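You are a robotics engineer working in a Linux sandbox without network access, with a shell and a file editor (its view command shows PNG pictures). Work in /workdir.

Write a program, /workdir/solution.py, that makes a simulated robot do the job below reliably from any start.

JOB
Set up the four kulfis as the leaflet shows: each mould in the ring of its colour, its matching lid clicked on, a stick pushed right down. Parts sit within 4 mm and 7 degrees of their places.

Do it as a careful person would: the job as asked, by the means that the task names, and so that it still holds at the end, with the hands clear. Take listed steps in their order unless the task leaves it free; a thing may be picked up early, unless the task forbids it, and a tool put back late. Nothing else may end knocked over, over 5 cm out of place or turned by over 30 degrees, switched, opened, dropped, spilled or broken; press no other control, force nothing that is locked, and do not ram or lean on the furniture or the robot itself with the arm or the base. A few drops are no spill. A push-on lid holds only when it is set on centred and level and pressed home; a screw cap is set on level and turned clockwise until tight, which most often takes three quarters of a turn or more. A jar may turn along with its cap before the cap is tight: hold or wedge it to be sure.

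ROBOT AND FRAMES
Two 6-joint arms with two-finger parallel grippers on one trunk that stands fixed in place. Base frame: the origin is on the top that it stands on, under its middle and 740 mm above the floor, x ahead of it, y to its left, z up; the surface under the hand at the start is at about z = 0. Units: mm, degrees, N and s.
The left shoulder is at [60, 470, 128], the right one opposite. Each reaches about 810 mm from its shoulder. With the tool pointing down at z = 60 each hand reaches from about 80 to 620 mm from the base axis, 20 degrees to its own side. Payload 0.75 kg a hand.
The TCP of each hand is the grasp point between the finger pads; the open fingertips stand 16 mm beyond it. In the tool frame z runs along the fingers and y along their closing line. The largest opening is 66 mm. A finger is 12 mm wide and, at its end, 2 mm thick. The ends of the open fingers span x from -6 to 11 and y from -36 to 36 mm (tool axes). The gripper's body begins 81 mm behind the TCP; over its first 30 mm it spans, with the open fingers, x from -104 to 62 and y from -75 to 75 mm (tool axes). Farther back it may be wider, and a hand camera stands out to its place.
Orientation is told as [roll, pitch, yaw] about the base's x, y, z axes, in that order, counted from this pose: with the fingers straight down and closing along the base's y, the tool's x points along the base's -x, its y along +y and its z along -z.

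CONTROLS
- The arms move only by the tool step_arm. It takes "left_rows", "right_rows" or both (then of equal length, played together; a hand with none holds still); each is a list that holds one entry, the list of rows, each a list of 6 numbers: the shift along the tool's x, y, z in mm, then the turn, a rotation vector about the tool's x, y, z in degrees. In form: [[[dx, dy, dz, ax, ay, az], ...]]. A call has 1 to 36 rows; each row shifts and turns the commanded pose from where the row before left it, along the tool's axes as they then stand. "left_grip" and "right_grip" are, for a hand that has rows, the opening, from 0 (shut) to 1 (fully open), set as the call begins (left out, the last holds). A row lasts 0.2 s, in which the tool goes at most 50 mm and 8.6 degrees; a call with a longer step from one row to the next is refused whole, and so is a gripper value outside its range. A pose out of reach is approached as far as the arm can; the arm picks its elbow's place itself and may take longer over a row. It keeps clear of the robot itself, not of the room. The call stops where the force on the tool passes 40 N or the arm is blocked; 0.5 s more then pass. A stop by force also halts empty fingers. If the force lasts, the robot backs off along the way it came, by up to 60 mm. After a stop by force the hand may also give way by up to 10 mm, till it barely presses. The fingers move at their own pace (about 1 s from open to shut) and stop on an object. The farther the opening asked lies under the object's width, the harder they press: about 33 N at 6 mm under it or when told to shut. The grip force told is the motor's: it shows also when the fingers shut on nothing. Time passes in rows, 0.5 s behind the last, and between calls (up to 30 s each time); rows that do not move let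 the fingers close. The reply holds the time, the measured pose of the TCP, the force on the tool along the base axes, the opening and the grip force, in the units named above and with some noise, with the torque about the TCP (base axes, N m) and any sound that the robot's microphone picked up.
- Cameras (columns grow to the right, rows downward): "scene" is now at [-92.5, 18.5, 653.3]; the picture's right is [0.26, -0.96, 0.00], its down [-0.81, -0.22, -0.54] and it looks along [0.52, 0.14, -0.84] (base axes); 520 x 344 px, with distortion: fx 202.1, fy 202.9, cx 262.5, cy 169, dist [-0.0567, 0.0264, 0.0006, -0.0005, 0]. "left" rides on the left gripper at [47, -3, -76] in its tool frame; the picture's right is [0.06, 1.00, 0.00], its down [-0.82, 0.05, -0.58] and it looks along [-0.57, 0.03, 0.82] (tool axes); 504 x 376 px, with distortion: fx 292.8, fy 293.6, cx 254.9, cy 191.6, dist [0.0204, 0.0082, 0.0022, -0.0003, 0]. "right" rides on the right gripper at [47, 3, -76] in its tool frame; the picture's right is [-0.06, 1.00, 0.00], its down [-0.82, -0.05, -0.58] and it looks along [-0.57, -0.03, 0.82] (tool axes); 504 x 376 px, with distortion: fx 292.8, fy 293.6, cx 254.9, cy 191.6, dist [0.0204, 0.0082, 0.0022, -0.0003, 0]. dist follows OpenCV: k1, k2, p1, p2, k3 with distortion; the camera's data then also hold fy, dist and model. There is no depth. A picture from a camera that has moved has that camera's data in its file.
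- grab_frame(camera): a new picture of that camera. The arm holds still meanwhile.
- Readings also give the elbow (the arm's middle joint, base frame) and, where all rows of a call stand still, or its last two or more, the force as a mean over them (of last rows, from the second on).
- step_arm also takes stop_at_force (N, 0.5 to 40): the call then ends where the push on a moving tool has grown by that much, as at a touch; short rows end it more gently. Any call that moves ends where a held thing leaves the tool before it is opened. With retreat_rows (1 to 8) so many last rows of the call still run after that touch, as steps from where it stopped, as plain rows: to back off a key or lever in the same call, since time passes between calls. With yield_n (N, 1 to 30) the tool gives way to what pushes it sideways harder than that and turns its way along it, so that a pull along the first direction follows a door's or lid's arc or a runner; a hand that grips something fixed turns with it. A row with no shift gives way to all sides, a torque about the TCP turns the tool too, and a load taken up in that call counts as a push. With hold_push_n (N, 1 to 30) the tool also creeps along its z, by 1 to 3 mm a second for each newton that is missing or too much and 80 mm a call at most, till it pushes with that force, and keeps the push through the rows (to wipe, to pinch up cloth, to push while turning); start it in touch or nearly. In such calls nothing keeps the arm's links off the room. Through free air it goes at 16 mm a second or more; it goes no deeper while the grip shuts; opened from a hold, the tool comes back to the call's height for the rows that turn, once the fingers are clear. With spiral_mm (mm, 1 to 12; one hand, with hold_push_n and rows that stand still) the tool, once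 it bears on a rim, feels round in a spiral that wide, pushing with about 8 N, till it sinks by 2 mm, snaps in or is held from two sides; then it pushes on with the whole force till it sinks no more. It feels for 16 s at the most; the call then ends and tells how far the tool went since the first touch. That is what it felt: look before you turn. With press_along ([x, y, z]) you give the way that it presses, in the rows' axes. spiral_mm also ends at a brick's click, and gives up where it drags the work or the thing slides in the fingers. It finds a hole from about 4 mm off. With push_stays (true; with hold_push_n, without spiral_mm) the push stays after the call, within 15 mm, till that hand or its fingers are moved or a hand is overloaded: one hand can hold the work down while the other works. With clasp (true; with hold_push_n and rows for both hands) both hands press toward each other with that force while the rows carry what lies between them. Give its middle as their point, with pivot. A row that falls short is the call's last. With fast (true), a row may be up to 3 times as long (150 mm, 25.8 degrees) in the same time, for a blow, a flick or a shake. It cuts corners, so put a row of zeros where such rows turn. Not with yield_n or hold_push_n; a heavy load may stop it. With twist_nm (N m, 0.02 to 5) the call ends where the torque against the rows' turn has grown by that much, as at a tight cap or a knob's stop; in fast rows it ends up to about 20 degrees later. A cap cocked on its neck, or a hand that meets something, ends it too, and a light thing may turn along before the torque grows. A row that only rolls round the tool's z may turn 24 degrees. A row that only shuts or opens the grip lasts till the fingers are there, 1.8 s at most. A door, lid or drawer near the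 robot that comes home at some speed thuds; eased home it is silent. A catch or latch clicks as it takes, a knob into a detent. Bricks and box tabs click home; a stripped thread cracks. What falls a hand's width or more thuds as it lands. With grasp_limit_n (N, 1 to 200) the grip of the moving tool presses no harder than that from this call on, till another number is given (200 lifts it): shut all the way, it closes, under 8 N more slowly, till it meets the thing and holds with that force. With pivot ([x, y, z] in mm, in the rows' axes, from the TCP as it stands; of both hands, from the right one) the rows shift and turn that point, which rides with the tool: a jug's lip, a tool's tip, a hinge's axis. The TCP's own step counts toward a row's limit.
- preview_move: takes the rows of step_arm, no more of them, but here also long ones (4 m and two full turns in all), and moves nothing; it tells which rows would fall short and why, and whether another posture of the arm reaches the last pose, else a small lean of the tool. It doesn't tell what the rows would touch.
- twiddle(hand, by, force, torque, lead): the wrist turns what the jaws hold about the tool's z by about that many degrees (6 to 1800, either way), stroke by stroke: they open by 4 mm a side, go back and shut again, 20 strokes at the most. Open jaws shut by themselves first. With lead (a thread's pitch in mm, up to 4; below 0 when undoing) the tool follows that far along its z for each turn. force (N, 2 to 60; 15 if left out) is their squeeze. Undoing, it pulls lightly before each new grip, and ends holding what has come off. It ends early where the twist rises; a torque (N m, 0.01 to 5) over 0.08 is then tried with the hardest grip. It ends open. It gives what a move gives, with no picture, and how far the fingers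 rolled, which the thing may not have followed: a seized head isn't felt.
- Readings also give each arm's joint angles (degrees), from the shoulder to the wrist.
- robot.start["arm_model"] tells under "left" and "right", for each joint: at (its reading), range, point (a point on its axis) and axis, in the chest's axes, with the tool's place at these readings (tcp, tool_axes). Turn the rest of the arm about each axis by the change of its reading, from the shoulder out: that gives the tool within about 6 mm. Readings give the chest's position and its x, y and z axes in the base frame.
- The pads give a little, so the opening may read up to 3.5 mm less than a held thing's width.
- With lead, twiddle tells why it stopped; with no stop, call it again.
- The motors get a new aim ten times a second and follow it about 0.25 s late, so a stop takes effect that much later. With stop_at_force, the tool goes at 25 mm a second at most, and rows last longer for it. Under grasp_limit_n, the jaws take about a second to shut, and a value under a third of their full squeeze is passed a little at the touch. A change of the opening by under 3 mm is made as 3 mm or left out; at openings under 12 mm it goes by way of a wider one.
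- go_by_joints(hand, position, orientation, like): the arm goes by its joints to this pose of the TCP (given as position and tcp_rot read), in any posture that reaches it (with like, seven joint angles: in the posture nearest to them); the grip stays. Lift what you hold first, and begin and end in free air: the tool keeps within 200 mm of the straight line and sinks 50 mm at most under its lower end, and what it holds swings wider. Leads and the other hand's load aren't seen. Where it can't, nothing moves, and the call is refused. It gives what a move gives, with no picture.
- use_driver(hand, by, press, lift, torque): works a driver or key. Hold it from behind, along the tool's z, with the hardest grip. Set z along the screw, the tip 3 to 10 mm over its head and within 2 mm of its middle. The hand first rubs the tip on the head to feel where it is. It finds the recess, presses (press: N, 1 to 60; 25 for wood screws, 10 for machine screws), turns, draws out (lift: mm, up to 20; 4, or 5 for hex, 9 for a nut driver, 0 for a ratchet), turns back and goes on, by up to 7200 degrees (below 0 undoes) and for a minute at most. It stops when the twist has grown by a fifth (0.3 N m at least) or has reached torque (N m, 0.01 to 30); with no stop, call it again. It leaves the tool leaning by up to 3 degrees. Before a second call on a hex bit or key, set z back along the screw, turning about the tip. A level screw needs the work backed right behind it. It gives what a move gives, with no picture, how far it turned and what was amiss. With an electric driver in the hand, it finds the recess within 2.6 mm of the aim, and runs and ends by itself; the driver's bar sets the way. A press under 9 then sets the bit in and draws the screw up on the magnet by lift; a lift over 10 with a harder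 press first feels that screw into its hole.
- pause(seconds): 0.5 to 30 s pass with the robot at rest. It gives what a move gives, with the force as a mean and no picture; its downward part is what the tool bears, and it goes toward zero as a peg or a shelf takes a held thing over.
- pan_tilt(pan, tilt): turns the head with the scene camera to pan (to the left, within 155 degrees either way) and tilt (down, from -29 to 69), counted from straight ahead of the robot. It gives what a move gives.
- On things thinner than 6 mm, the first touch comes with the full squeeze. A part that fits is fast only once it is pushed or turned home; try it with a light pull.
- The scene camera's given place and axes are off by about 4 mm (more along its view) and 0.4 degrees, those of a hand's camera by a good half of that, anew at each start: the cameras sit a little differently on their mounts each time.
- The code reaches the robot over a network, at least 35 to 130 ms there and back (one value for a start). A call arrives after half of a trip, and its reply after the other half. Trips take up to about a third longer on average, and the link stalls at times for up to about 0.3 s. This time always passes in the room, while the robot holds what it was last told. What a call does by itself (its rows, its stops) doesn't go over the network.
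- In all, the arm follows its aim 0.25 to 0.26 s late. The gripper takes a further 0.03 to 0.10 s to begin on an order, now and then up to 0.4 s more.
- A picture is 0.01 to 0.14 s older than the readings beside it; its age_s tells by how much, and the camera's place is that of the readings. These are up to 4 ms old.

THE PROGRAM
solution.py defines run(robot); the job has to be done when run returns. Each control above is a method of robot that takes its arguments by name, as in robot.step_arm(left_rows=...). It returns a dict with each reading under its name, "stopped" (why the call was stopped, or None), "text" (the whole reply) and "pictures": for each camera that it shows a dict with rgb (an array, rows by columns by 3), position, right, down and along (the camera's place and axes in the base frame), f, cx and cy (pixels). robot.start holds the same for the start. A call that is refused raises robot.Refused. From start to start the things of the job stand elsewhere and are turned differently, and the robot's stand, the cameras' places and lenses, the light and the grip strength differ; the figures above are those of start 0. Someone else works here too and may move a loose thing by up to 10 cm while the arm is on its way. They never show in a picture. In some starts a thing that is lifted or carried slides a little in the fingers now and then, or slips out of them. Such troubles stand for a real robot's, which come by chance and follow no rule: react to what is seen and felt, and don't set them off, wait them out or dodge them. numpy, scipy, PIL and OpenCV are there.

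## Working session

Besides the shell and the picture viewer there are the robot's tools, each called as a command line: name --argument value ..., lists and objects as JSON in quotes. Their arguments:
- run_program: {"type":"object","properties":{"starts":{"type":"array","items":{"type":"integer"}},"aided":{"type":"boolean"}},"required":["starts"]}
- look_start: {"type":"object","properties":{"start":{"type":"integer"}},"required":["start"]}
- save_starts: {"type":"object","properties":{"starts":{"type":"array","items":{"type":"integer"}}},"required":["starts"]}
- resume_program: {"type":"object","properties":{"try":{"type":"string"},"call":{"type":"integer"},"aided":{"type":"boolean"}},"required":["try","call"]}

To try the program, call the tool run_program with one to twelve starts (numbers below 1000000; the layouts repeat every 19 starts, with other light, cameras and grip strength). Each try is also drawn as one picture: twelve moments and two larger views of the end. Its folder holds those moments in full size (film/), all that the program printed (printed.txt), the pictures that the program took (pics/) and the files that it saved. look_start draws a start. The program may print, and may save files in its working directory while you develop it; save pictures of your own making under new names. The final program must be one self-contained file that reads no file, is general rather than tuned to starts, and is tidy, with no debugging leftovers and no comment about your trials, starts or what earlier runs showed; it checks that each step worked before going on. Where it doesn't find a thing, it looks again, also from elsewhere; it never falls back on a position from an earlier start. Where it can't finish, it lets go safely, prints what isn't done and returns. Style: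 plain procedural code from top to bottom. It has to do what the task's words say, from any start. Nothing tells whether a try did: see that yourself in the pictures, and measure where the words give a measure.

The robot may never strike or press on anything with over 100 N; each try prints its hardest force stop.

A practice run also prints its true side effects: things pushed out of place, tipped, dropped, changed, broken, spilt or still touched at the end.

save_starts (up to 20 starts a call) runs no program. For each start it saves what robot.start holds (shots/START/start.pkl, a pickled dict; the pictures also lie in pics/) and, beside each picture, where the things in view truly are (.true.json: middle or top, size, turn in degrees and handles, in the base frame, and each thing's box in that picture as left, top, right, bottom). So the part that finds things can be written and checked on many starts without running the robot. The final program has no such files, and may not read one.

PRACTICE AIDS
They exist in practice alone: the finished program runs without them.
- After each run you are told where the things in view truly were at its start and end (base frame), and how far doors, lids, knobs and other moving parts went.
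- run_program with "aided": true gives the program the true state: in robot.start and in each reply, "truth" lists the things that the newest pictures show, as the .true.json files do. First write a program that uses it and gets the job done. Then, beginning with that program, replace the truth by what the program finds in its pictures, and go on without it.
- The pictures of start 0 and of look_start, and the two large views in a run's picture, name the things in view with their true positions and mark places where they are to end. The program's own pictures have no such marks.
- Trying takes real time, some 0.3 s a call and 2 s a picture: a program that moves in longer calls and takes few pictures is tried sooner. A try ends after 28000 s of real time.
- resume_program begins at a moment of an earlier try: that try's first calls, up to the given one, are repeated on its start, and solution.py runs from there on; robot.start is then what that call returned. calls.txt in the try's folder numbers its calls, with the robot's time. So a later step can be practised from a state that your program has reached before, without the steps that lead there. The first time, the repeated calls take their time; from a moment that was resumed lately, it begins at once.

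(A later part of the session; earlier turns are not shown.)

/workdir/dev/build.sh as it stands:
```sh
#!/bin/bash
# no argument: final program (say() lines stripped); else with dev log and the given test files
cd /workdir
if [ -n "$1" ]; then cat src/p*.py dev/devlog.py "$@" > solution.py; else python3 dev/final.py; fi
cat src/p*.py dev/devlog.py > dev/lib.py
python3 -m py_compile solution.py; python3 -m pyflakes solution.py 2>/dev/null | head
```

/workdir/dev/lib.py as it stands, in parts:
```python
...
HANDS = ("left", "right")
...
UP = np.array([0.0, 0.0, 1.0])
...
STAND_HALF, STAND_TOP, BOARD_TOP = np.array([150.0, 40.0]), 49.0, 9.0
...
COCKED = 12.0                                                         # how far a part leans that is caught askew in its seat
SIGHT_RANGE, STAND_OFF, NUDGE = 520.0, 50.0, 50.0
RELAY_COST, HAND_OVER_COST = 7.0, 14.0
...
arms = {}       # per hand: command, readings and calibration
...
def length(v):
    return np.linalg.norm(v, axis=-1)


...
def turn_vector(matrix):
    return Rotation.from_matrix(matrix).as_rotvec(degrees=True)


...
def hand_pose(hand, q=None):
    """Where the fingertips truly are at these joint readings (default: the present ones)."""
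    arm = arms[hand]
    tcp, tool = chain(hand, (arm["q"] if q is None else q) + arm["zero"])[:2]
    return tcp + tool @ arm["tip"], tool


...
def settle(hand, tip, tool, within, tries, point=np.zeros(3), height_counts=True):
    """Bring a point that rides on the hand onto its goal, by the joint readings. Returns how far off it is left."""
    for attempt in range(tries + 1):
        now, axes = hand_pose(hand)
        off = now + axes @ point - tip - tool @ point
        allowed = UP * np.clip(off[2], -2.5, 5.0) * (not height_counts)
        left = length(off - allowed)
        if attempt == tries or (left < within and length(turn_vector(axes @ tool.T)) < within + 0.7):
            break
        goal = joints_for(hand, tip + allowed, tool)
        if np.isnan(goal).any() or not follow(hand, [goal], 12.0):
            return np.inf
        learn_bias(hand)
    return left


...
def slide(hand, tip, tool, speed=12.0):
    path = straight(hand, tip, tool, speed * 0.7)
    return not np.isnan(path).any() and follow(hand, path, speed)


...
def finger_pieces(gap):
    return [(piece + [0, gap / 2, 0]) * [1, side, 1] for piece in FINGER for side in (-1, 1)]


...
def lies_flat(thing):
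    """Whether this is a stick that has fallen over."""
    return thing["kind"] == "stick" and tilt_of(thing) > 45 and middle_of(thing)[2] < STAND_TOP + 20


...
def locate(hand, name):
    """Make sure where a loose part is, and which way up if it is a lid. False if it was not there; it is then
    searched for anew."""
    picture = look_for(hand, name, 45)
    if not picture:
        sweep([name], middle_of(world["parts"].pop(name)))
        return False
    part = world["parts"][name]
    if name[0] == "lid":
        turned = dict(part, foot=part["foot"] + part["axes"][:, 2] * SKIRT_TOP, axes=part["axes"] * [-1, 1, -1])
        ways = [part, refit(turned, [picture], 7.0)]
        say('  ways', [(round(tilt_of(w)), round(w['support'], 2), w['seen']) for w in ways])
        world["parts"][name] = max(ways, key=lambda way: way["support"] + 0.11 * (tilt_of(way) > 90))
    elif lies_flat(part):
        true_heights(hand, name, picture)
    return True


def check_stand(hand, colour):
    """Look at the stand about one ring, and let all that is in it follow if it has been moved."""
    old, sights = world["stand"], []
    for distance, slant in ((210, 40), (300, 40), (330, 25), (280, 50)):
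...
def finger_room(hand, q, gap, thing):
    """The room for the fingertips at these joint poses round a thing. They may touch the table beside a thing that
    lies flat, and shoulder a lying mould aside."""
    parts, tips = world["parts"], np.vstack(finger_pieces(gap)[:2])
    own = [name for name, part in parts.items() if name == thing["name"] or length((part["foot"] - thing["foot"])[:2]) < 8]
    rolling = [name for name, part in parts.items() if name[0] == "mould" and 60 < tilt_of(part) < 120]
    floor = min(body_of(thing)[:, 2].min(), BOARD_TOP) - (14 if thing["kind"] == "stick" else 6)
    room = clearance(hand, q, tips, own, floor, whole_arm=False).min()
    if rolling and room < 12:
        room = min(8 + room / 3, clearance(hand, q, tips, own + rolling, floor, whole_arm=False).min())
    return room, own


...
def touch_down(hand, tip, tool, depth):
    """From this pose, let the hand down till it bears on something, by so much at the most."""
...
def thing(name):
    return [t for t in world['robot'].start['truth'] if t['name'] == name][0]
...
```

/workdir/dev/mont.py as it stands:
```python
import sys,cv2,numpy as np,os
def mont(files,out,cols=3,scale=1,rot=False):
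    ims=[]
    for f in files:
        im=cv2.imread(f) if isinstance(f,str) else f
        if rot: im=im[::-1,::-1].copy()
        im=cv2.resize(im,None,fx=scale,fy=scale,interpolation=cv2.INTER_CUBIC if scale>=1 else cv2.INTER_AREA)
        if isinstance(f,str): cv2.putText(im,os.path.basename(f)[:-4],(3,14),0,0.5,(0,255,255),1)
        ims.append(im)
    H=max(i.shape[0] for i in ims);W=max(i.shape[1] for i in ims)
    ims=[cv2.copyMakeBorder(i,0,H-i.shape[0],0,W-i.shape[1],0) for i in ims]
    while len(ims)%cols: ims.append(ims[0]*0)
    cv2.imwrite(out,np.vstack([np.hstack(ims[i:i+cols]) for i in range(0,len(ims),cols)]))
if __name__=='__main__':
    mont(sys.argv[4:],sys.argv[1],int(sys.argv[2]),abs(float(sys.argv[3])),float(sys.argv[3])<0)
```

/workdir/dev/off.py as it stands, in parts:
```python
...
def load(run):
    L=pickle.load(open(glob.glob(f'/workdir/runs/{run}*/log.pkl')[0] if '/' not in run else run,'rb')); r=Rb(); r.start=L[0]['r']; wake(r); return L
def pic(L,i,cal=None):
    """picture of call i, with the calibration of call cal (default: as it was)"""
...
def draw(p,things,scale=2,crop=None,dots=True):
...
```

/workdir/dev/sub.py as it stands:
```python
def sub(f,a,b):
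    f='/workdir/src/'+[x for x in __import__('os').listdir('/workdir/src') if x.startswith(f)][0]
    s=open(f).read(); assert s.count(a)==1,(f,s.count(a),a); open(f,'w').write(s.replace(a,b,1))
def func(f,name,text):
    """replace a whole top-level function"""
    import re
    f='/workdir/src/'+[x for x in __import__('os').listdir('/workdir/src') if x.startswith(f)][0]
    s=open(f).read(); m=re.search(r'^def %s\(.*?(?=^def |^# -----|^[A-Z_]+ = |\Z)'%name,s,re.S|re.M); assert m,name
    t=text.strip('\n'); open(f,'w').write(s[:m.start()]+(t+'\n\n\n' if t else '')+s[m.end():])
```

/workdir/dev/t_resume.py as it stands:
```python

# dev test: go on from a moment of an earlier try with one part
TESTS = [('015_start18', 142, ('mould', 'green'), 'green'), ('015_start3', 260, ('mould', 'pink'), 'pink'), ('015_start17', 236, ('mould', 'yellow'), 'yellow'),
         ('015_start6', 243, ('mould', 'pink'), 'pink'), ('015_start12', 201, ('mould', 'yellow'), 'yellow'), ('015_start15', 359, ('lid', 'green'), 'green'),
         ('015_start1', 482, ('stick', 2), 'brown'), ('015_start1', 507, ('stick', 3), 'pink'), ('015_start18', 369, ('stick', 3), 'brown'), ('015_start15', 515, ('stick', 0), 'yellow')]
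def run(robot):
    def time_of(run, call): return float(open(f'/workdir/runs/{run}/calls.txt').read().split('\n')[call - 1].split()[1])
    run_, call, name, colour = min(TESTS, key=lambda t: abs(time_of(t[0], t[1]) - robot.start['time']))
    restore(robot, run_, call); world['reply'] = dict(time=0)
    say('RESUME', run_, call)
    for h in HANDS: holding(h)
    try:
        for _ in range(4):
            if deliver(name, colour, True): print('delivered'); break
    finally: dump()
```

```bash
cd /workdir && cut -c1-200 runs/020_start18/log.txt | grep -v "anchor\|joint\|held\|down" | head -90
```

```text
#142 t0 RESUME 015_start18 142
#142 t0 ===== ('mould', 'green') green
#144 t274 route ('mould', 'green') [389.79 164.96  13.97] tilt 84 inf left 170  seat None
#145 t279 nudge ('mould', 'green') ('left', array([342.12, 159.33,  43.8 ]), array([ 0.,  0., -1.]), array([0., 1., 0.]))
#149 t287    touch 3.0 [-2.65  1.9  -4.03] F [-0.9  1.2 -0.5]
#150 t288    touch 6.0 [-1.06 -0.07 -4.22] F [-0.8  0.1  0.4]
#151 t289    touch 9.0 [ 0.26 -1.27 -6.03] F [-0.2  0.4  2.2]
#152 t290    touch 12.0 [ -1.64   0.24 -10.4 ] F [-0.5 -0.2 -0.1]
#153 t291    touch 15.0 [ -1.32   0.29 -12.71] F [-0.7  0.6  0.7]
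#154 t292    touch 18.0 [ -0.74  -0.44 -13.5 ] F [-2.   0.8  4.1]
#155 t295   dragged [-2.86 51.65 -6.74] F [ 2.1 -2.8 -0.5]
#159 t302 route ('mould', 'green') [388.   191.17  14.48] tilt 84 11.8 left -50  seat None
#162 t315   pick look 50.0 [-0.3   0.98  1.66] tilt 84.4 0.85 123
#164 t317   pick look 18.0 [-0.19 -0.78  0.22] tilt 84.7 0.83 113
#168 t321 NO APPROACH 2
#172 t328 route ('mould', 'green') [384.62 180.14  14.67] tilt 84 12.6 left 80  table (array([ 201.9, -108.1,   15.5]), 84)
#175 t340   pick look 50.0 [-0.13 -0.04 -0.65] tilt 84.0 0.84 157
#177 t341   pick look 18.0 [0.15 0.35 0.46] tilt 84.0 0.80 145
#181 t345 NO APPROACH 2
#185 t351 route ('mould', 'green') [383.09 177.89  13.99] tilt 84 20.4 left -80  table (array([190.26, -80.  ,  15.5 ]), 84)
#188 t364   pick look 50.0 [-0.56  0.26  1.78] tilt 84.3 0.79 101
#190 t366   pick look 18.0 [-0.41 -1.41 -0.02] tilt 84.9 0.80 106
#194 t370 NO APPROACH 2
#198 t377 route ('mould', 'green') [379.39 177.51  14.63] tilt 84 20.7 left 80  table (array([ 201.9, -108.1,   15.5]), 84)
#201 t391   pick look 50.0 [ 0.65 -1.84  0.11] tilt 84.2 0.87 134
#203 t392   pick look 18.0 [ 2.24 -6.54 -0.07] tilt 84.1 0.84 146
   !! #207 step_arm stopped in row 1 (left hand): the force on the tool passed its limit at 43 N (the readings are from after the stop); the commanded pose is now the measured one {'stopped in row 1 (
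#207 t397 NO APPROACH 2
#208 t398 ===== ('mould', 'green') green
#211 t402 route ('mould', 'green') [380.31 164.3   14.69] tilt 84 inf left 170  seat None
#212 t407 nudge ('mould', 'green') ('left', array([332.68, 159.22,  44.58]), array([ 0.22, -0.13, -0.97]), array([0., 1., 0.]))
#216 t418   dragged [  2.26  47.93 -10.03] F [ 0.7  1.7 11.8]
#220 t424 route ('mould', 'green') [380.18 190.29  14.39] tilt 84 16.1 left 50  seat None
#223 t434   pick look 50.0 [0.84 1.16 0.77] tilt 84.2 0.74 122
#225 t436   pick look 18.0 [5.24 0.18 4.33] tilt 86.8 0.62 110
#230 t442 MISSED 0.0 [318.81 187.37   5.77]
#236 t449 route ('mould', 'green') [407.51 183.53  13.99] tilt 84 inf left 170  seat None
#237 t454 nudge ('mould', 'green') ('left', array([360.06, 170.29,  43.64]), array([ 0.,  0., -1.]), array([0., 1., 0.]))
#241 t463    touch 3.0 [ 1.82  1.49 -6.95] F [ 1.1 -0.4 -1.1]
#242 t464    touch 6.0 [ 1.23  0.89 -9.24] F [ 3.1 -1.1  0.9]
#243 t465    touch 9.0 [  0.98   1.16 -12.75] F [-2.2  2.6 -0.8]
#244 t466    touch 12.0 [  1.92   0.05 -13.74] F [ 2.7 -1.5  2.1]
#245 t467    touch 15.0 [  2.57  -1.83 -13.67] F [ 1.7 -0.5 10.6]
#246 t470   dragged [  2.96  49.96 -13.52] F [ 3.1 -2.2 -0.2]
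#250 t477 route ('mould', 'green') [406.55 184.22  14.98] tilt 84 inf left 170  seat None
#251 t482 nudge ('mould', 'green') ('left', array([359.23, 170.08,  44.87]), array([ 0.,  0., -1.]), array([0., 1., 0.]))
#255 t493    touch 3.0 [ 2.04  2.79 -7.62] F [ 2.6 -2.8 -0.6]
#256 t494    touch 6.0 [ 1.64  1.96 -9.59] F [ 2.4 -2.4 -0.2]
#257 t495    touch 9.0 [ 2.14  1.14 -9.68] F [ 1.6 -1.6 -0.1]
#258 t496    touch 12.0 [  0.68   1.12 -16.5 ] F [-0.3 -1.   5.3]
#259 t499   dragged [ 1.   46.11 -9.78] F [ 1.7 -4.7  4. ]
#263 t506 route ('mould', 'green') [402.02 233.17  15.5 ] tilt 84 4.8 left -50  seat None
#266 t515   pick look 50.0 [ 0.37 -0.45  0.82] tilt 84.9 0.87 119
#268 t516   pick look 18.0 [-0.3   0.16 -0.67] tilt 84.8 0.87 122
#271 t521   gripped 44.1 [-1.87  0.   -1.26]
#287 t555   inspect ('mould', 'green') [-0.53 -0.73 -0.01] tilt 0.4 0.61 109
```

```bash
cd /workdir && ./py - <<'E'
from off import *
L=load('020_start18')
last=None
for i in range(143,272):
    e=L[i]
    if e['call']=='grab_frame':
        for t in e['r'].get('truth',[]):
            if t['name']=='mould board' and t['centre']!=last: last=t['centre']; print(i,'board',t['centre'],t['yaw'],t['size'])
    elif 164<i<170 or 177<i<183 or 203<i<209 or 212<i<218 or 225<i<232:
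        for h in HANDS: arms[h].update(L[i+1]['arms'][h])
        tip,tool=hand_pose('left'); g=arms['left']['gap']
        print('   ',i,'tip',tip,'z',tool[:,2],'fingers z',tip[2]+tool[2,1]*g/2,tip[2]-tool[2,1]*g/2,'gap',g,'F',arms['left']['force'])
ims=[]
for i in (159,164,172,177,203,211,220,225):
    p=pic(L,i); ims.append(draw(p,[L[i+1]['parts'][('mould','green')]],1))
mont(ims,'v/a.png',4,1)
E
```

```text
144 board [394.0, 304.0, 5.0] -88.0 [190.0, 200.0, 9.0]
159 board [394.0, 306.0, 5.0] -89.0 [190.0, 200.0, 9.0]
    165 tip [326.99 180.56  23.78] z [ 0.6  -0.27 -0.75] fingers z 34.38188241932968 13.175307230403796 gap 54.3 F [-5.3  3.4 15.8]
    166 tip [327.39 180.42  23.59] z [ 0.6  -0.27 -0.75] fingers z 34.011052938487644 13.171692291250286 gap 54.0 F [-0.1 -0.9 14.5]
    167 tip [327.73 181.02  23.79] z [ 0.61 -0.27 -0.75] fingers z 34.34190934947239 13.241576389570856 gap 53.7 F [ 1.5 -0.5 17.8]
    168 tip [327.62 180.77  23.8 ] z [ 0.61 -0.27 -0.75] fingers z 34.373752843348015 13.216507730640348 gap 54.0 F [-4.6  3.4 26.7]
    169 tip [292.39 200.07  44.75] z [ 0.58 -0.25 -0.78] fingers z 54.80540852899181 34.699807680112805 gap 54.9 F [ 1.5 -1.9 -1.2]
172 board [394.0, 305.0, 5.0] -89.0 [190.0, 200.0, 9.0]
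    178 tip [323.26 179.77  21.12] z [ 0.06 -0.41 -0.91] fingers z 9.969590326505768 32.26080049063759 gap 54.6 F [-5.6  7.4 19.6]
    179 tip [323.18 179.6   21.1 ] z [ 0.06 -0.41 -0.91] fingers z 9.964168016794059 32.241504822499564 gap 54.6 F [-1.6  6.2 23.5]
    180 tip [323.19 179.65  20.96] z [ 0.06 -0.41 -0.91] fingers z 9.993342188024105 31.923924928596488 gap 54.0 F [-2.9  6.3 29. ]
    181 tip [323.22 179.45  20.98] z [ 0.06 -0.41 -0.91] fingers z 9.973135931131852 31.98140779079486 gap 54.0 F [-4.7  8.7 35.7]
    182 tip [313.48 204.1   47.39] z [ 0.02 -0.38 -0.92] fingers z 37.00744789376085 57.77066902642809 gap 54.9 F [ 1.1 -0.6 -1.7]
185 board [396.0, 301.0, 5.0] -89.0 [190.0, 200.0, 9.0]
198 board [397.0, 299.0, 5.0] -89.0 [190.0, 200.0, 9.0]
203 board [399.0, 296.0, 5.0] -88.0 [190.0, 200.0, 9.0]
    204 tip [319.64 167.51  24.01] z [ 0.05 -0.53 -0.85] fingers z 9.92805549515848 38.089854040906125 gap 53.7 F [-8.8 13.5 30.9]
    205 tip [320.03 167.15  23.9 ] z [ 0.05 -0.53 -0.85] fingers z 9.870092974643004 37.932367067420586 gap 53.4 F [-5.4 10.  34.5]
    206 tip [320.12 167.05  24.  ] z [ 0.05 -0.53 -0.85] fingers z 10.051572663923062 37.95735585717676 gap 53.1 F [-6.2 10.  36.9]
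    207 tip [319.76 166.52  24.35] z [ 0.05 -0.53 -0.85] fingers z 10.238772801040021 38.45697374355458 gap 53.4 F [-0.1  0.9  4. ]
    208 tip [310.98 195.35  48.1 ] z [ 0.02 -0.5  -0.87] fingers z 35.14564525964979 61.051173131255744 gap 51.9 F [ 0.4 -1.  -2. ]
211 board [402.0, 291.0, 5.0] -88.0 [190.0, 200.0, 9.0]
    213 tip [286.31 451.13 307.4 ] z [-0.03  0.01 -1.  ] fingers z 307.39700281535306 307.39700281535306 gap 0.0 F [ 0.14 -0.6  -1.31]
    214 tip [330.91 159.8   75.87] z [ 0.22 -0.1  -0.97] fingers z 75.87410408869215 75.87410408869215 gap 0.0 F [ 0.2 -0.2  1.6]
    215 tip [331.46 157.98  41.76] z [ 0.22 -0.11 -0.97] fingers z 41.76145688039402 41.76145688039402 gap 0.0 F [-1.  -1.4  9. ]
    216 tip [334.95 207.15  34.56] z [ 0.24 -0.13 -0.96] fingers z 34.55542740803539 34.55542740803539 gap 0.0 F [ 0.7  1.7 11.8]
    217 tip [330.53 209.01  67.33] z [ 0.21 -0.1  -0.97] fingers z 67.32767459411646 67.32767459411646 gap 0.0 F [ 0.7  0.  -2.1]
220 board [405.0, 304.0, 5.0] -92.0 [190.0, 200.0, 9.0]
    226 tip [324.57 179.72  18.97] z [ 0.64 -0.23 -0.73] fingers z 8.714833340272392 29.220660279175874 gap 54.6 F [-3.1  4.9 10.2]
    227 tip [324.81 179.34  18.68] z [ 0.64 -0.23 -0.73] fingers z 8.391096574222466 28.95911987094332 gap 54.6 F [-2.8  3.2 13.9]
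    228 tip [324.99 179.4   18.74] z [ 0.64 -0.24 -0.73] fingers z 8.343583511966166 29.130586310552566 gap 54.3 F [-3.6  1.4 15.5]
    229 tip [322.11 180.29  16.74] z [ 0.63 -0.23 -0.74] fingers z 6.710252559942436 26.77520726892669 gap 54.0 F [-2.2 -1.1 12.6]
    230 tip [318.81 187.37   5.77] z [ 0.62 -0.21 -0.76] fingers z 5.7653994397641934 5.7653994397641934 gap 0.0 F [-1.24  1.16  4.32]
    231 tip [317.85 176.2   13.78] z [ 0.62 -0.24 -0.75] fingers z 4.132542042777381 23.429574366881084 gap 51.9 F [ 0.53 -3.57  6.84]
236 board [417.0, 299.0, 5.0] -86.0 [190.0, 200.0, 9.0]
250 board [417.0, 304.0, 5.0] -87.0 [190.0, 200.0, 9.0]
263 board [422.0, 345.0, 5.0] -92.0 [190.0, 200.0, 9.0]Traceback (most recent call last):
  File "<stdin>", line 15, in <module>
  File "/workdir/dev/off.py", line 16, in pic
    world['white'][c]=[white_of(x['r']['pictures'][c]['rgb'].astype(np.float32)) for x in L[1:] if x['call']=='grab_frame' and x['kw']['camera']==c][:8]
                                ~~~~~~^^^^^^^^^^^^
KeyError: 'pictures'
```

View /workdir/v/a.png

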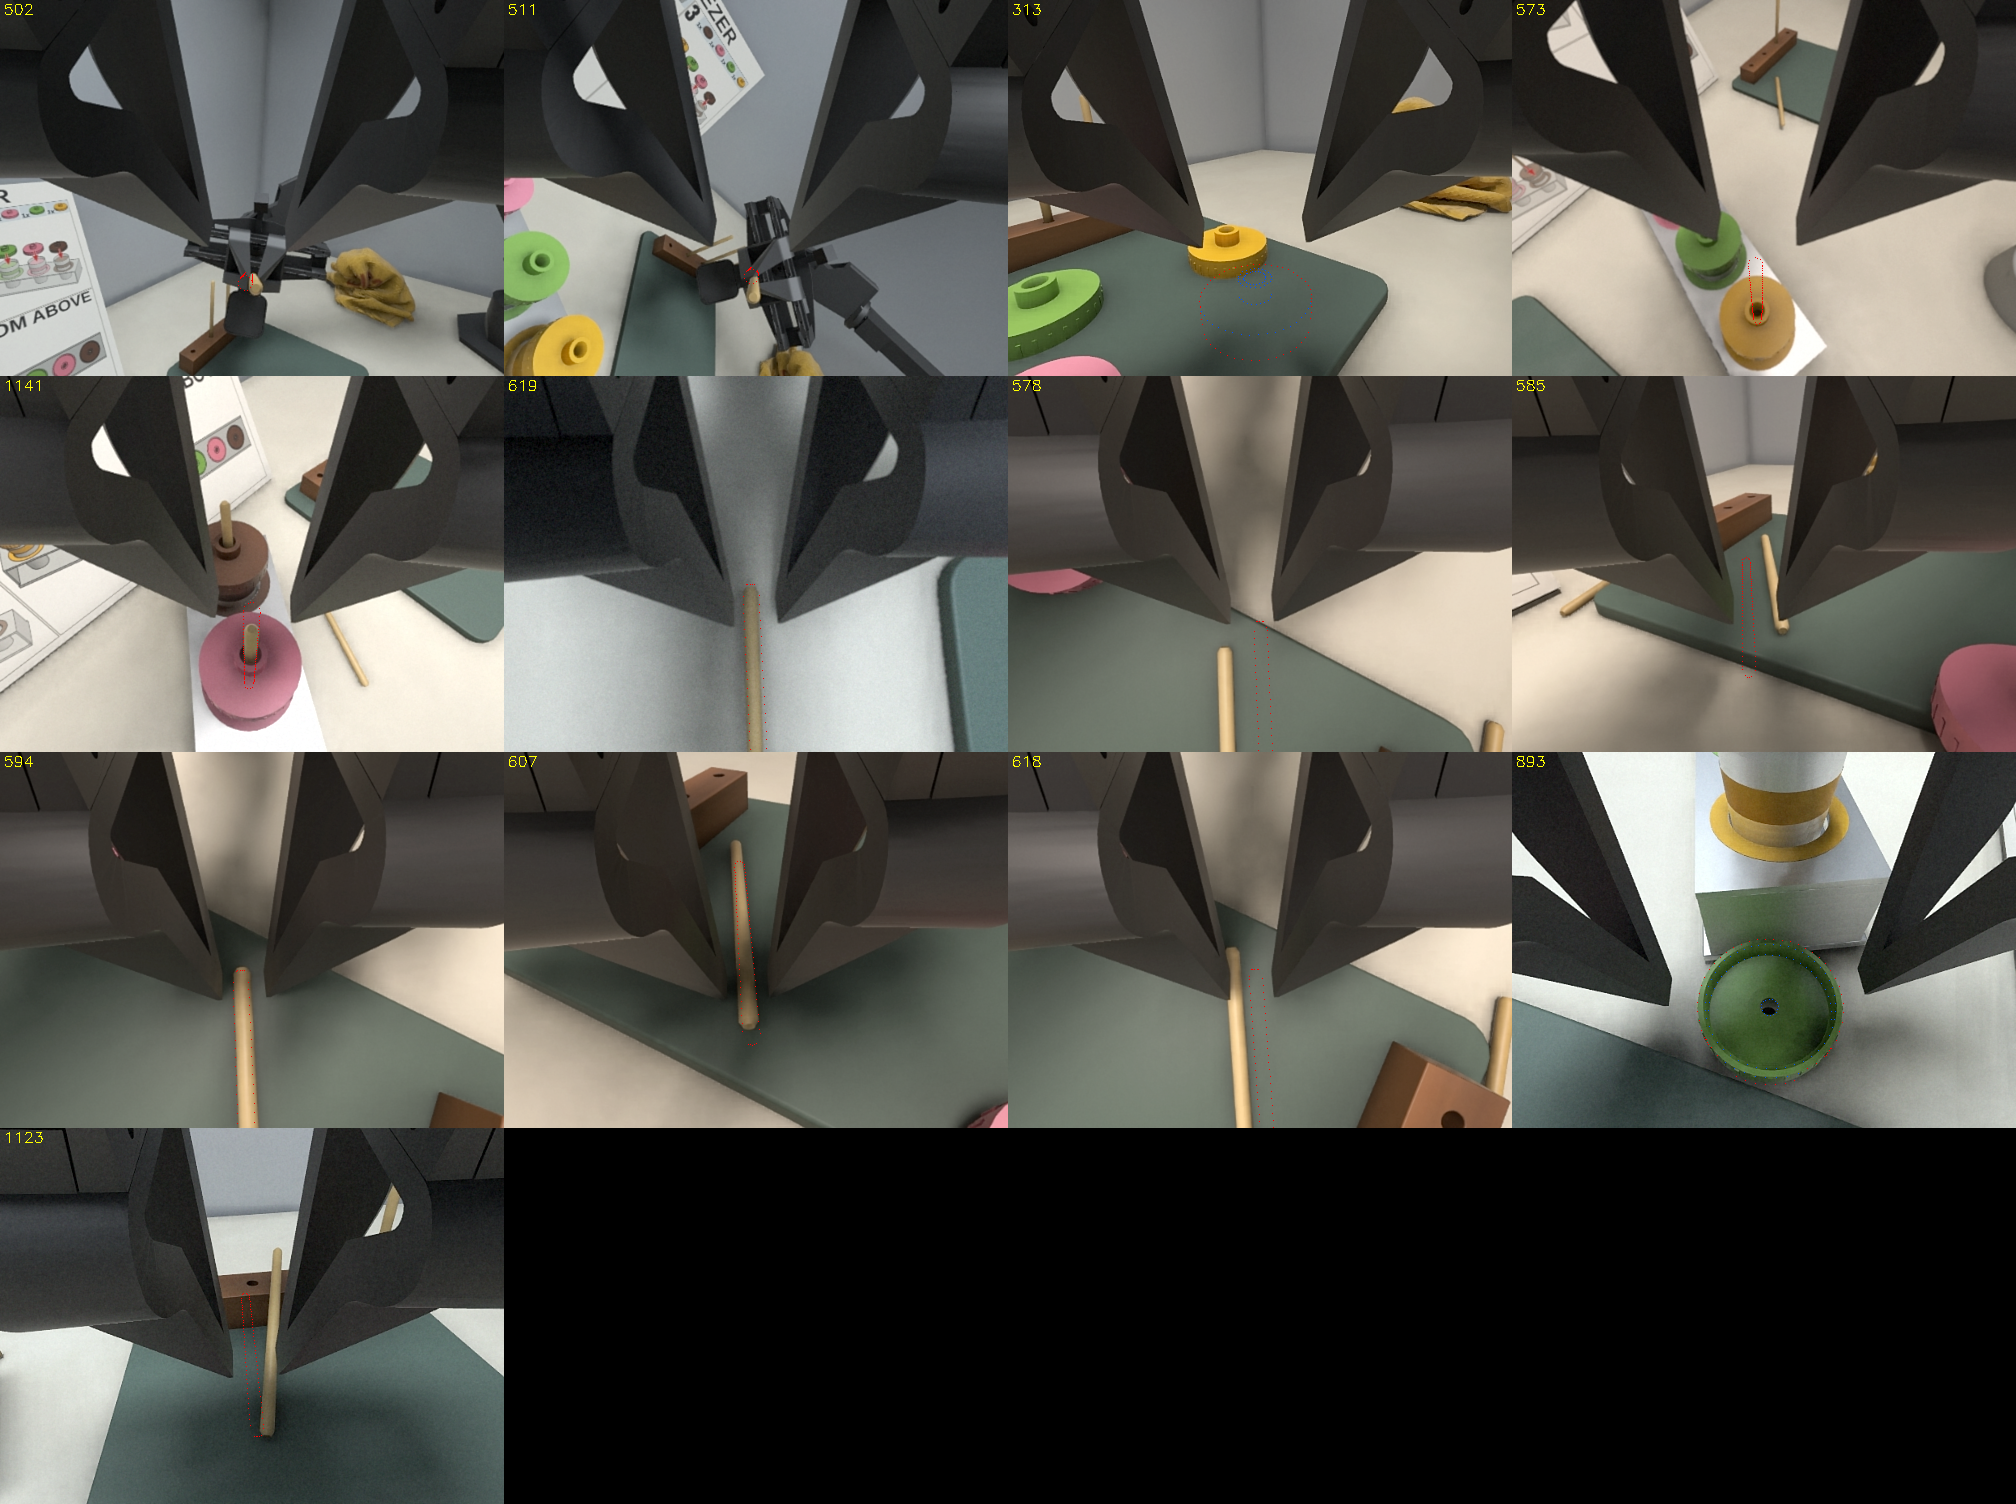

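```bash
cd /workdir && sed -i "s/for x in L\[1:\] if x\['call'\]=='grab_frame' and x\['kw'\]\['camera'\]==c\]/for x in L[1:] if 'pictures' in x['r'] and x['call']=='grab_frame' and x['kw']['camera']==c]/" dev/off.py && ./py - <<'E'
from sub import *
sub('p8','''        if lies_flat(part):
            tip = tip + UP * 14
            arrived = slide(hand, tip, tool, 6.0) and settle(hand, tip, tool, 1.2, 3) < 4 and touch_down(hand, tip, tool, 28.0)
        else:
            arrived = slide(hand, tip, tool, 6.0) and settle(hand, tip, tool, 1.5, 3) < 4
        if arrived:
            return True
''','''        lowest = (tip + np.vstack(finger_pieces(arms[hand]["gap"])) @ tool.T)[:, 2].min()
        above = max(BOARD_TOP + 4 - lowest, 0.0)            # a board may lie there, so the last bit goes by feel
        tip = tip + UP * above
        if slide(hand, tip, tool, 6.0) and settle(hand, tip, tool, 1.4, 3) < 4:
            return above == 0 or touch_down(hand, tip, tool, above + (12.0 if lies_flat(part) else 1.5))
''')
sub('p7','''(14 if thing["kind"] == "stick" else 6)''','''(14 if thing["kind"] == "stick" else 3)''')
sub('p2','''        if attempt == tries or (left < within and length(turn_vector(axes @ tool.T)) < within + 0.7):
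            break
''','''        there = left < within and length(turn_vector(axes @ tool.T)) < within + 0.7
        if there or attempt == tries or length(arms[hand]["force"]) > 14:
            break
''')
sub('p1','520.0, 50.0, 50.0','520.0, 50.0, 44.0')
E
dev/build.sh dev/t_resume.py
```

```text
(no output)
```

resume_program --try "015_start18" --call 142 --aided true

```text
start 18: the program ran to its end; ended at 406 s after 79 calls; force stops 0; side effects: none; picture: runs/021_start18/film.png
truly, at the start (base frame, mm): kulfi stand middle [344.0, 113.0, 25.0], turned 4.0 degrees; mango mould middle [307.0, 386.0, 49.0], turned 76.0 degrees; bamboo stick middle [490.0, -195.0, 67.0], turned -90.0 degrees; pistachio mould middle [458.0, 225.0, 49.0], turned -38.0 degrees; bamboo stick middle [490.0, -235.0, 67.0], turned -90.0 degrees; rose mould middle [333.0, 281.0, 49.0], turned 89.0 degrees; bamboo stick middle [490.0, -275.0, 67.0], turned -90.0 degrees; chocolate mould middle [425.0, 373.0, 49.0], turned -16.0 degrees; bamboo stick middle [490.0, -315.0, 67.0], turned -90.0 degrees; yellow mould lid middle [316.0, -302.0, 20.0], turned -90.0 degrees; green mould lid middle [445.0, -210.0, 20.0], turned 84.0 degrees; pink mould lid middle [363.0, -185.0, 20.0], turned -151.0 degrees; brown mould lid middle [406.0, -333.0, 20.0], turned -143.0 degrees; stick board middle [395.0, -255.0, 17.0], turned -90.0 degrees; mould board middle [394.0, 304.0, 5.0], turned -88.0 degrees; kulfi leaflet middle [633.0, 39.0, 133.0], turned -91.0 degrees
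truly, at the end (base frame, mm): kulfi stand middle [344.0, 113.0, 25.0], turned 4.0 degrees; mango mould middle [310.0, 400.0, 49.0], turned 73.0 degrees; bamboo stick middle [490.0, -195.0, 67.0], turned -90.0 degrees; pistachio mould middle [310.0, 111.0, 47.0], turned -112.0 degrees; bamboo stick middle [490.0, -235.0, 67.0], turned -90.0 degrees; rose mould middle [380.0, 116.0, 47.0], turned 82.0 degrees; bamboo stick middle [490.0, -275.0, 67.0], turned -90.0 degrees; chocolate mould middle [452.0, 119.0, 47.0], turned -36.0 degrees; bamboo stick middle [490.0, -315.0, 67.0], turned -90.0 degrees; yellow mould lid middle [316.0, -302.0, 20.0], turned -90.0 degrees; green mould lid middle [445.0, -210.0, 20.0], turned 84.0 degrees; pink mould lid middle [363.0, -185.0, 20.0], turned -151.0 degrees; mould board middle [394.0, 314.0, 5.0], turned -91.0 degrees; kulfi leaflet middle [633.0, 39.0, 133.0], turned -91.0 degrees; stick board middle [395.0, -255.0, 17.0], turned -90.0 degrees
delivered
```

resume_program --try "015_start3" --call 260 --aided true

```text
start 3: the program ran to its end; ended at 579 s after 50 calls; force stops 0; side effects: none; picture: runs/022_start3/film.png
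truly, at the start (base frame, mm): kulfi stand middle [304.0, 139.0, 25.0], turned 3.0 degrees; mango mould middle [344.0, 327.0, 49.0], turned 17.0 degrees; bamboo stick middle [440.0, -145.0, 67.0], turned -90.0 degrees; pistachio mould middle [409.0, 285.0, 49.0], turned 4.0 degrees; bamboo stick middle [440.0, -185.0, 67.0], turned -90.0 degrees; rose mould middle [215.0, 305.0, 19.0], turned 93.0 degrees; bamboo stick middle [440.0, -225.0, 67.0], turned -90.0 degrees; chocolate mould middle [364.0, 491.0, 19.0], turned 12.0 degrees; bamboo stick middle [440.0, -265.0, 67.0], turned -90.0 degrees; yellow mould lid middle [266.0, -252.0, 20.0], turned -90.0 degrees; green mould lid middle [354.0, -158.0, 20.0], turned -90.0 degrees; pink mould lid middle [269.0, -112.0, 20.0], turned 32.0 degrees; brown mould lid middle [338.0, -266.0, 20.0], turned -166.0 degrees; stick board middle [345.0, -205.0, 17.0], turned -90.0 degrees; kulfi leaflet middle [590.0, 92.0, 133.0], turned -89.0 degrees; mould board middle [359.0, 355.0, 5.0], turned -94.0 degrees
truly, at the end (base frame, mm): kulfi stand middle [304.0, 139.0, 25.0], turned 3.0 degrees; mango mould middle [196.0, 132.0, 47.0], turned -5.0 degrees; bamboo stick middle [440.0, -145.0, 67.0], turned -90.0 degrees; pistachio mould middle [269.0, 136.0, 47.0], turned -179.0 degrees; bamboo stick middle [440.0, -185.0, 67.0], turned -90.0 degrees; rose mould middle [340.0, 140.0, 47.0], turned 68.0 degrees; chocolate mould middle [413.0, 144.0, 47.0], turned 99.0 degrees; bamboo stick middle [440.0, -265.0, 67.0], turned -90.0 degrees; yellow mould lid middle [266.0, -252.0, 20.0], turned -90.0 degrees; green mould lid middle [354.0, -158.0, 20.0], turned -90.0 degrees; pink mould lid middle [269.0, -112.0, 20.0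], turned 32.0 degrees; brown mould lid middle [338.0, -266.0, 20.0], turned -166.0 degrees; kulfi leaflet middle [590.0, 92.0, 133.0], turned -89.0 degrees; mould board middle [359.0, 354.0, 5.0], turned -94.0 degrees; stick board middle [345.0, -205.0, 17.0], turned -90.0 degrees
delivered
```

resume_program --try "015_start17" --call 236 --aided true

```text
start 17: the program ran to its end; ended at 627 s after 58 calls; force stops 0; side effects: none; picture: runs/023_start17/film.png
truly, at the start (base frame, mm): kulfi stand middle [309.0, 172.0, 25.0], turned 41.0 degrees; mango mould middle [335.0, 614.0, 19.0], turned -14.0 degrees; bamboo stick middle [440.0, -45.0, 67.0], turned -90.0 degrees; pistachio mould middle [394.0, 387.0, 49.0], turned 56.0 degrees; bamboo stick middle [440.0, -85.0, 67.0], turned -90.0 degrees; rose mould middle [272.0, 381.0, 49.0], turned 23.0 degrees; bamboo stick middle [440.0, -125.0, 67.0], turned -90.0 degrees; chocolate mould middle [384.0, 600.0, 19.0], turned 17.0 degrees; bamboo stick middle [440.0, -165.0, 67.0], turned -90.0 degrees; yellow mould lid middle [245.0, -199.0, 17.0], turned -92.0 degrees; green mould lid middle [386.0, -24.0, 20.0], turned -113.0 degrees; pink mould lid middle [272.0, -24.0, 20.0], turned 77.0 degrees; brown mould lid middle [382.0, -174.0, 20.0], turned 104.0 degrees; stick board middle [345.0, -105.0, 17.0], turned -90.0 degrees; kulfi leaflet middle [574.0, 252.0, 133.0], turned -92.0 degrees; mould board middle [340.0, 465.0, 5.0], turned -90.0 degrees
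truly, at the end (base frame, mm): kulfi stand middle [309.0, 172.0, 25.0], turned 41.0 degrees; mango mould middle [228.0, 100.0, 47.0], turned 73.0 degrees; bamboo stick middle [440.0, -45.0, 67.0], turned -90.0 degrees; pistachio mould middle [282.0, 148.0, 47.0], turned 155.0 degrees; bamboo stick middle [440.0, -85.0, 67.0], turned -90.0 degrees; rose mould middle [336.0, 194.0, 47.0], turned 68.0 degrees; bamboo stick middle [440.0, -125.0, 67.0], turned -90.0 degrees; chocolate mould middle [342.0, 604.0, 20.0], turned -8.0 degrees; bamboo stick middle [440.0, -165.0, 67.0], turned -90.0 degrees; yellow mould lid middle [245.0, -199.0, 17.0], turned -92.0 degrees; pink mould lid middle [272.0, -24.0, 20.0], turned 77.0 degrees; brown mould lid middle [382.0, -174.0, 20.0], turned 104.0 degrees; stick board middle [345.0, -105.0, 17.0], turned -90.0 degrees; mould board middle [340.0, 465.0, 5.0], turned -90.0 degrees; kulfi leaflet middle [574.0, 252.0, 133.0], turned -92.0 degrees
delivered
```

```bash
cd /workdir && for d in runs/021* runs/022* runs/023*; do echo $d; cut -c1-170 $d/log.txt | grep -v "anchor\|joint\|held\|down\|touch" | head -24; done
```

```text
runs/021_start18
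#142 t0 RESUME 015_start18 142
#142 t0 ===== ('mould', 'green') green
#144 t274 route ('mould', 'green') [389.81 164.79  14.07] tilt 84 inf left 170  seat None
#145 t278 nudge ('mould', 'green') ('left', array([342.15, 159.28,  43.88]), array([ 0.,  0., -1.]), array([0., 1., 0.]))
#156 t295   dragged [ 0.49 35.61 -2.3 ] F [ 1.3 -5.1  5.2]
#160 t302 route ('mould', 'green') [385.49 188.09  14.82] tilt 84 18.8 left 90  table (array([190.26, -80.  ,  15.5 ]), 84)
#163 t315   pick look 50.0 [-0.42  0.73  0.55] tilt 83.8 0.86 160
#165 t317   pick look 18.0 [ 0.34 -0.24  0.31] tilt 84.0 0.80 156
#173 t325   gripped 44.4 [-0.62  0.    0.31]
#187 t350 route ('mould', 'green') [190.41 -81.35  13.98] tilt 84 9.4 left -70  seat None
#190 t359   pick look 50.0 [0.26 0.77 0.62] tilt 84.2 0.79 115
#192 t360   pick look 18.0 [0.01 0.29 0.26] tilt 84.3 0.77 116
#200 t368   gripped 43.5 [-0.13  0.   -1.21]
#221 t406   inspect ('mould', 'green') [ 1.47  0.64 -0.42] tilt 0.4 0.69 117
runs/022_start3
#260 t0 RESUME 015_start3 260
#260 t0 ===== ('mould', 'pink') pink
#262 t497 route ('mould', 'pink') [122.96 177.24  15.95] tilt 85 inf left 170  seat None
#263 t502 nudge ('mould', 'pink') ('left', array([168.13, 185.01,  44.15]), array([ 0.,  0., -1.]), array([0., 1., 0.]))
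#272 t516   dragged [ 0.99 40.53 -3.11] F [-0.7 -0.7  7.2]
#276 t522 route ('mould', 'pink') [129.9  200.99  15.27] tilt 84 5.0 left 40  seat None
#279 t530   pick look 50.0 [-0.99 -1.3   0.37] tilt 84.4 0.73 121
#281 t531   pick look 18.0 [ 0.1  -0.08 -1.75] tilt 83.0 0.59 76
#290 t540   gripped 44.3 [-0.8   0.   -1.45]
#310 t579   inspect ('mould', 'pink') [ 0.33 -0.48 -0.42] tilt 0.4 0.60 117
runs/023_start17
#236 t0 RESUME 015_start17 236
#236 t0 ===== ('mould', 'yellow') yellow
#238 t516 route ('mould', 'yellow') [176.18 529.16  16.64] tilt 85 inf left 170  seat None
#239 t523 nudge ('mould', 'yellow') ('left', array([136.01, 553.47,  45.62]), array([-0.25, -0.43, -0.87]), array([0.5 , 0.87, 0.  ]))
   !! #242 step_arm None {'left hand out of reach, approached as far as the arm can': "row 3 (row 3: the arm would meet the robot's body; short by 4.0 mm and 0.0 degrees)
#246 t536 route ('mould', 'yellow') [176.12 529.12  17.04] tilt 85 inf left 170  seat None
#247 t542 nudge ('mould', 'yellow') ('left', array([136.01, 553.56,  45.39]), array([-0.25, -0.43, -0.87]), array([0.5 , 0.87, 0.  ]))
#257 t559   dragged [21.93 36.38 -3.38] F [-0.8 -2.7 -1.6]
#261 t565 route ('mould', 'yellow') [185.46 545.13  15.21] tilt 84 15.0 left -80  seat None
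#264 t576   pick look 50.0 [-0.81 -0.1   2.49] tilt 84.3 0.83 115
#266 t578   pick look 18.0 [-0.01  0.12 -0.18] tilt 84.2 0.78 115
#274 t586   gripped 44.0 [-0.25  0.   -0.  ]
#294 t627   inspect ('mould', 'yellow') [ 0.51  1.02 -0.94] tilt 0.3 0.77 116
```

```bash
cd /workdir && ls runs | tail -4 && grep -c "def nudge" solution.py
```

```text
020_start18
021_start18
022_start3
023_start17
1
```

resume_program --try "015_start6" --call 243 --aided true

```text
start 6: the program ran to its end; ended at 499 s after 32 calls; force stops 0; side effects: none; picture: runs/024_start6/film.png
truly, at the start (base frame, mm): kulfi stand middle [363.0, -14.0, 25.0], turned 115.0 degrees; mango mould middle [343.0, 360.0, 49.0], turned -89.0 degrees; bamboo stick middle [490.0, -245.0, 67.0], turned -90.0 degrees; pistachio mould middle [425.0, 219.0, 49.0], turned -80.0 degrees; bamboo stick middle [490.0, -285.0, 67.0], turned -90.0 degrees; rose mould middle [330.0, 195.0, 49.0], turned -116.0 degrees; bamboo stick middle [490.0, -325.0, 67.0], turned -90.0 degrees; chocolate mould middle [453.0, 358.0, 49.0], turned 110.0 degrees; bamboo stick middle [490.0, -365.0, 67.0], turned -90.0 degrees; yellow mould lid middle [322.0, -410.0, 17.0], turned -16.0 degrees; green mould lid middle [414.0, -242.0, 20.0], turned -77.0 degrees; pink mould lid middle [316.0, -258.0, 20.0], turned -90.0 degrees; brown mould lid middle [438.0, -384.0, 20.0], turned 1.0 degrees; stick board middle [395.0, -305.0, 17.0], turned -90.0 degrees; kulfi leaflet middle [633.0, 25.0, 133.0], turned -92.0 degrees; mould board middle [397.0, 271.0, 5.0], turned -94.0 degrees
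truly, at the end (base frame, mm): kulfi stand middle [363.0, -14.0, 25.0], turned 115.0 degrees; mango mould middle [566.0, 309.0, 20.0], turned -51.0 degrees; bamboo stick middle [490.0, -245.0, 67.0], turned -90.0 degrees; pistachio mould middle [378.0, -47.0, 47.0], turned -103.0 degrees; bamboo stick middle [490.0, -285.0, 67.0], turned -90.0 degrees; rose mould middle [347.0, 18.0, 47.0], turned -57.0 degrees; bamboo stick middle [490.0, -325.0, 67.0], turned -90.0 degrees; chocolate mould middle [453.0, 358.0, 49.0], turned 110.0 degrees; bamboo stick middle [490.0, -365.0, 67.0], turned -90.0 degrees; yellow mould lid middle [322.0, -410.0, 17.0], turned -16.0 degrees; green mould lid middle [414.0, -242.0, 20.0], turned -77.0 degrees; pink mould lid middle [316.0, -258.0, 20.0], turned -90.0 degrees; brown mould lid middle [438.0, -384.0, 20.0], turned 1.0 degrees; kulfi leaflet middle [633.0, 25.0, 133.0], turned -92.0 degrees; stick board middle [395.0, -305.0, 17.0], turned -90.0 degrees; mould board middle [397.0, 271.0, 5.0], turned -94.0 degrees
delivered
```

resume_program --try "015_start1" --call 507 --aided true

```text
start 1: the program ran to its end; ended at 1019 s after 83 calls; force stops 0; side effects: none; picture: runs/025_start1/film.png
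truly, at the start (base frame, mm): kulfi stand middle [381.0, 185.0, 25.0], turned 130.0 degrees; mango mould middle [394.0, 509.0, 49.0], turned -51.0 degrees; bamboo stick middle [490.0, -45.0, 67.0], turned -90.0 degrees; pistachio mould middle [465.0, 421.0, 49.0], turned -61.0 degrees; bamboo stick middle [490.0, -85.0, 67.0], turned -90.0 degrees; rose mould middle [314.0, 490.0, 49.0], turned 137.0 degrees; bamboo stick middle [490.0, -125.0, 67.0], turned -90.0 degrees; chocolate mould middle [477.0, 564.0, 49.0], turned -163.0 degrees; bamboo stick middle [490.0, -165.0, 67.0], turned -90.0 degrees; yellow mould lid middle [305.0, -195.0, 20.0], turned -69.0 degrees; green mould lid middle [413.0, -5.0, 19.0], turned -137.0 degrees; pink mould lid middle [316.0, -58.0, 20.0], turned -90.0 degrees; brown mould lid middle [404.0, -152.0, 20.0], turned -90.0 degrees; stick board middle [395.0, -105.0, 17.0], turned -90.0 degrees; kulfi leaflet middle [630.0, 180.0, 133.0], turned -90.0 degrees; mould board middle [393.0, 488.0, 5.0], turned -97.0 degrees
truly, at the end (base frame, mm): kulfi stand middle [381.0, 185.0, 25.0], turned 130.0 degrees; mango mould middle [449.0, 101.0, 47.0], turned 24.0 degrees; bamboo stick middle [384.0, 84.0, 3.0], turned -128.0 degrees; pistachio mould middle [404.0, 157.0, 47.0], turned 80.0 degrees; bamboo stick middle [361.0, 213.0, 77.0], turned 119.0 degrees; rose mould middle [360.0, 212.0, 47.0], turned -104.0 degrees; bamboo stick middle [490.0, -125.0, 67.0], turned -90.0 degrees; chocolate mould middle [312.0, 268.0, 47.0], turned -125.0 degrees; bamboo stick middle [490.0, -165.0, 67.0], turned -90.0 degrees; yellow mould lid middle [449.0, 101.0, 90.0], turned -166.0 degrees; green mould lid middle [404.0, 157.0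, 90.0], turned -151.0 degrees; pink mould lid middle [360.0, 212.0, 90.0], turned -67.0 degrees; brown mould lid middle [312.0, 268.0, 90.0], turned -60.0 degrees; mould board middle [392.0, 490.0, 5.0], turned -97.0 degrees; kulfi leaflet middle [630.0, 180.0, 133.0], turned -90.0 degrees; stick board middle [395.0, -105.0, 17.0], turned -90.0 degrees
delivered
```

resume_program --try "015_start18" --call 369 --aided true

```text
start 18: the program ran to its end; ended at 2920 s after 2474 calls; force stops 8, the hardest at 58 N; side effects: kulfi mango lid is still touched; kulfi lid board is still touched; picture: runs/026_start18/film.png
truly, at the start (base frame, mm): kulfi stand middle [344.0, 113.0, 25.0], turned 4.0 degrees; mango mould middle [307.0, 386.0, 49.0], turned 76.0 degrees; bamboo stick middle [490.0, -195.0, 67.0], turned -90.0 degrees; pistachio mould middle [458.0, 225.0, 49.0], turned -38.0 degrees; bamboo stick middle [490.0, -235.0, 67.0], turned -90.0 degrees; rose mould middle [333.0, 281.0, 49.0], turned 89.0 degrees; bamboo stick middle [490.0, -275.0, 67.0], turned -90.0 degrees; chocolate mould middle [425.0, 373.0, 49.0], turned -16.0 degrees; bamboo stick middle [490.0, -315.0, 67.0], turned -90.0 degrees; yellow mould lid middle [316.0, -302.0, 20.0], turned -90.0 degrees; green mould lid middle [445.0, -210.0, 20.0], turned 84.0 degrees; pink mould lid middle [363.0, -185.0, 20.0], turned -151.0 degrees; brown mould lid middle [406.0, -333.0, 20.0], turned -143.0 degrees; stick board middle [395.0, -255.0, 17.0], turned -90.0 degrees; mould board middle [394.0, 304.0, 5.0], turned -88.0 degrees; kulfi leaflet middle [633.0, 39.0, 133.0], turned -91.0 degrees
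truly, at the end (base frame, mm): kulfi stand middle [344.0, 142.0, 25.0], turned 14.0 degrees; mango mould middle [239.0, 115.0, 47.0], turned 42.0 degrees; bamboo stick middle [362.0, -263.0, 66.0], turned -83.0 degrees; pistachio mould middle [340.0, 197.0, 21.0], turned -93.0 degrees; bamboo stick middle [364.0, -306.0, 67.0], turned -84.0 degrees; rose mould middle [379.0, 150.0, 47.0], turned 91.0 degrees; bamboo stick middle [372.0, -346.0, 67.0], turned -83.0 degrees; chocolate mould middle [450.0, 167.0, 47.0], turned -33.0 degrees; bamboo stick middle [373.0, -385.0, 67.0], turned -83.0 degrees; yellow mould lid middle [189.0, -396.0, 20.0], turned -83.0 degrees; green mould lid middle [302.0, -284.0, 20.0], turned 93.0 degrees; pink mould lid middle [220.0, -269.0, 20.0], turned -141.0 degrees; brown mould lid middle [294.0, 42.0, 11.0], turned -157.0 degrees; stick board middle [272.0, -337.0, 17.0], turned -83.0 degrees; yellow t-shirt middle [333.0, -591.0, 32.0], its own corners (two of the hem, then the upper outer ends) [[254.0, -595.0, 1.0], [326.0, -587.0, 1.0], [382.0, -689.0, 1.0], [278.0, -514.0, 1.0]], the middle of its top edge [417.0, -614.0, 5.0], 21% lying open; blue napkin middle [342.0, 618.0, 25.0], its own corners [[300.0, 626.0, 1.0], [338.0, 728.0, 1.0], [292.0, 637.0, 49.0], [407.0, 494.0, 3.0]], 21% lying open
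```

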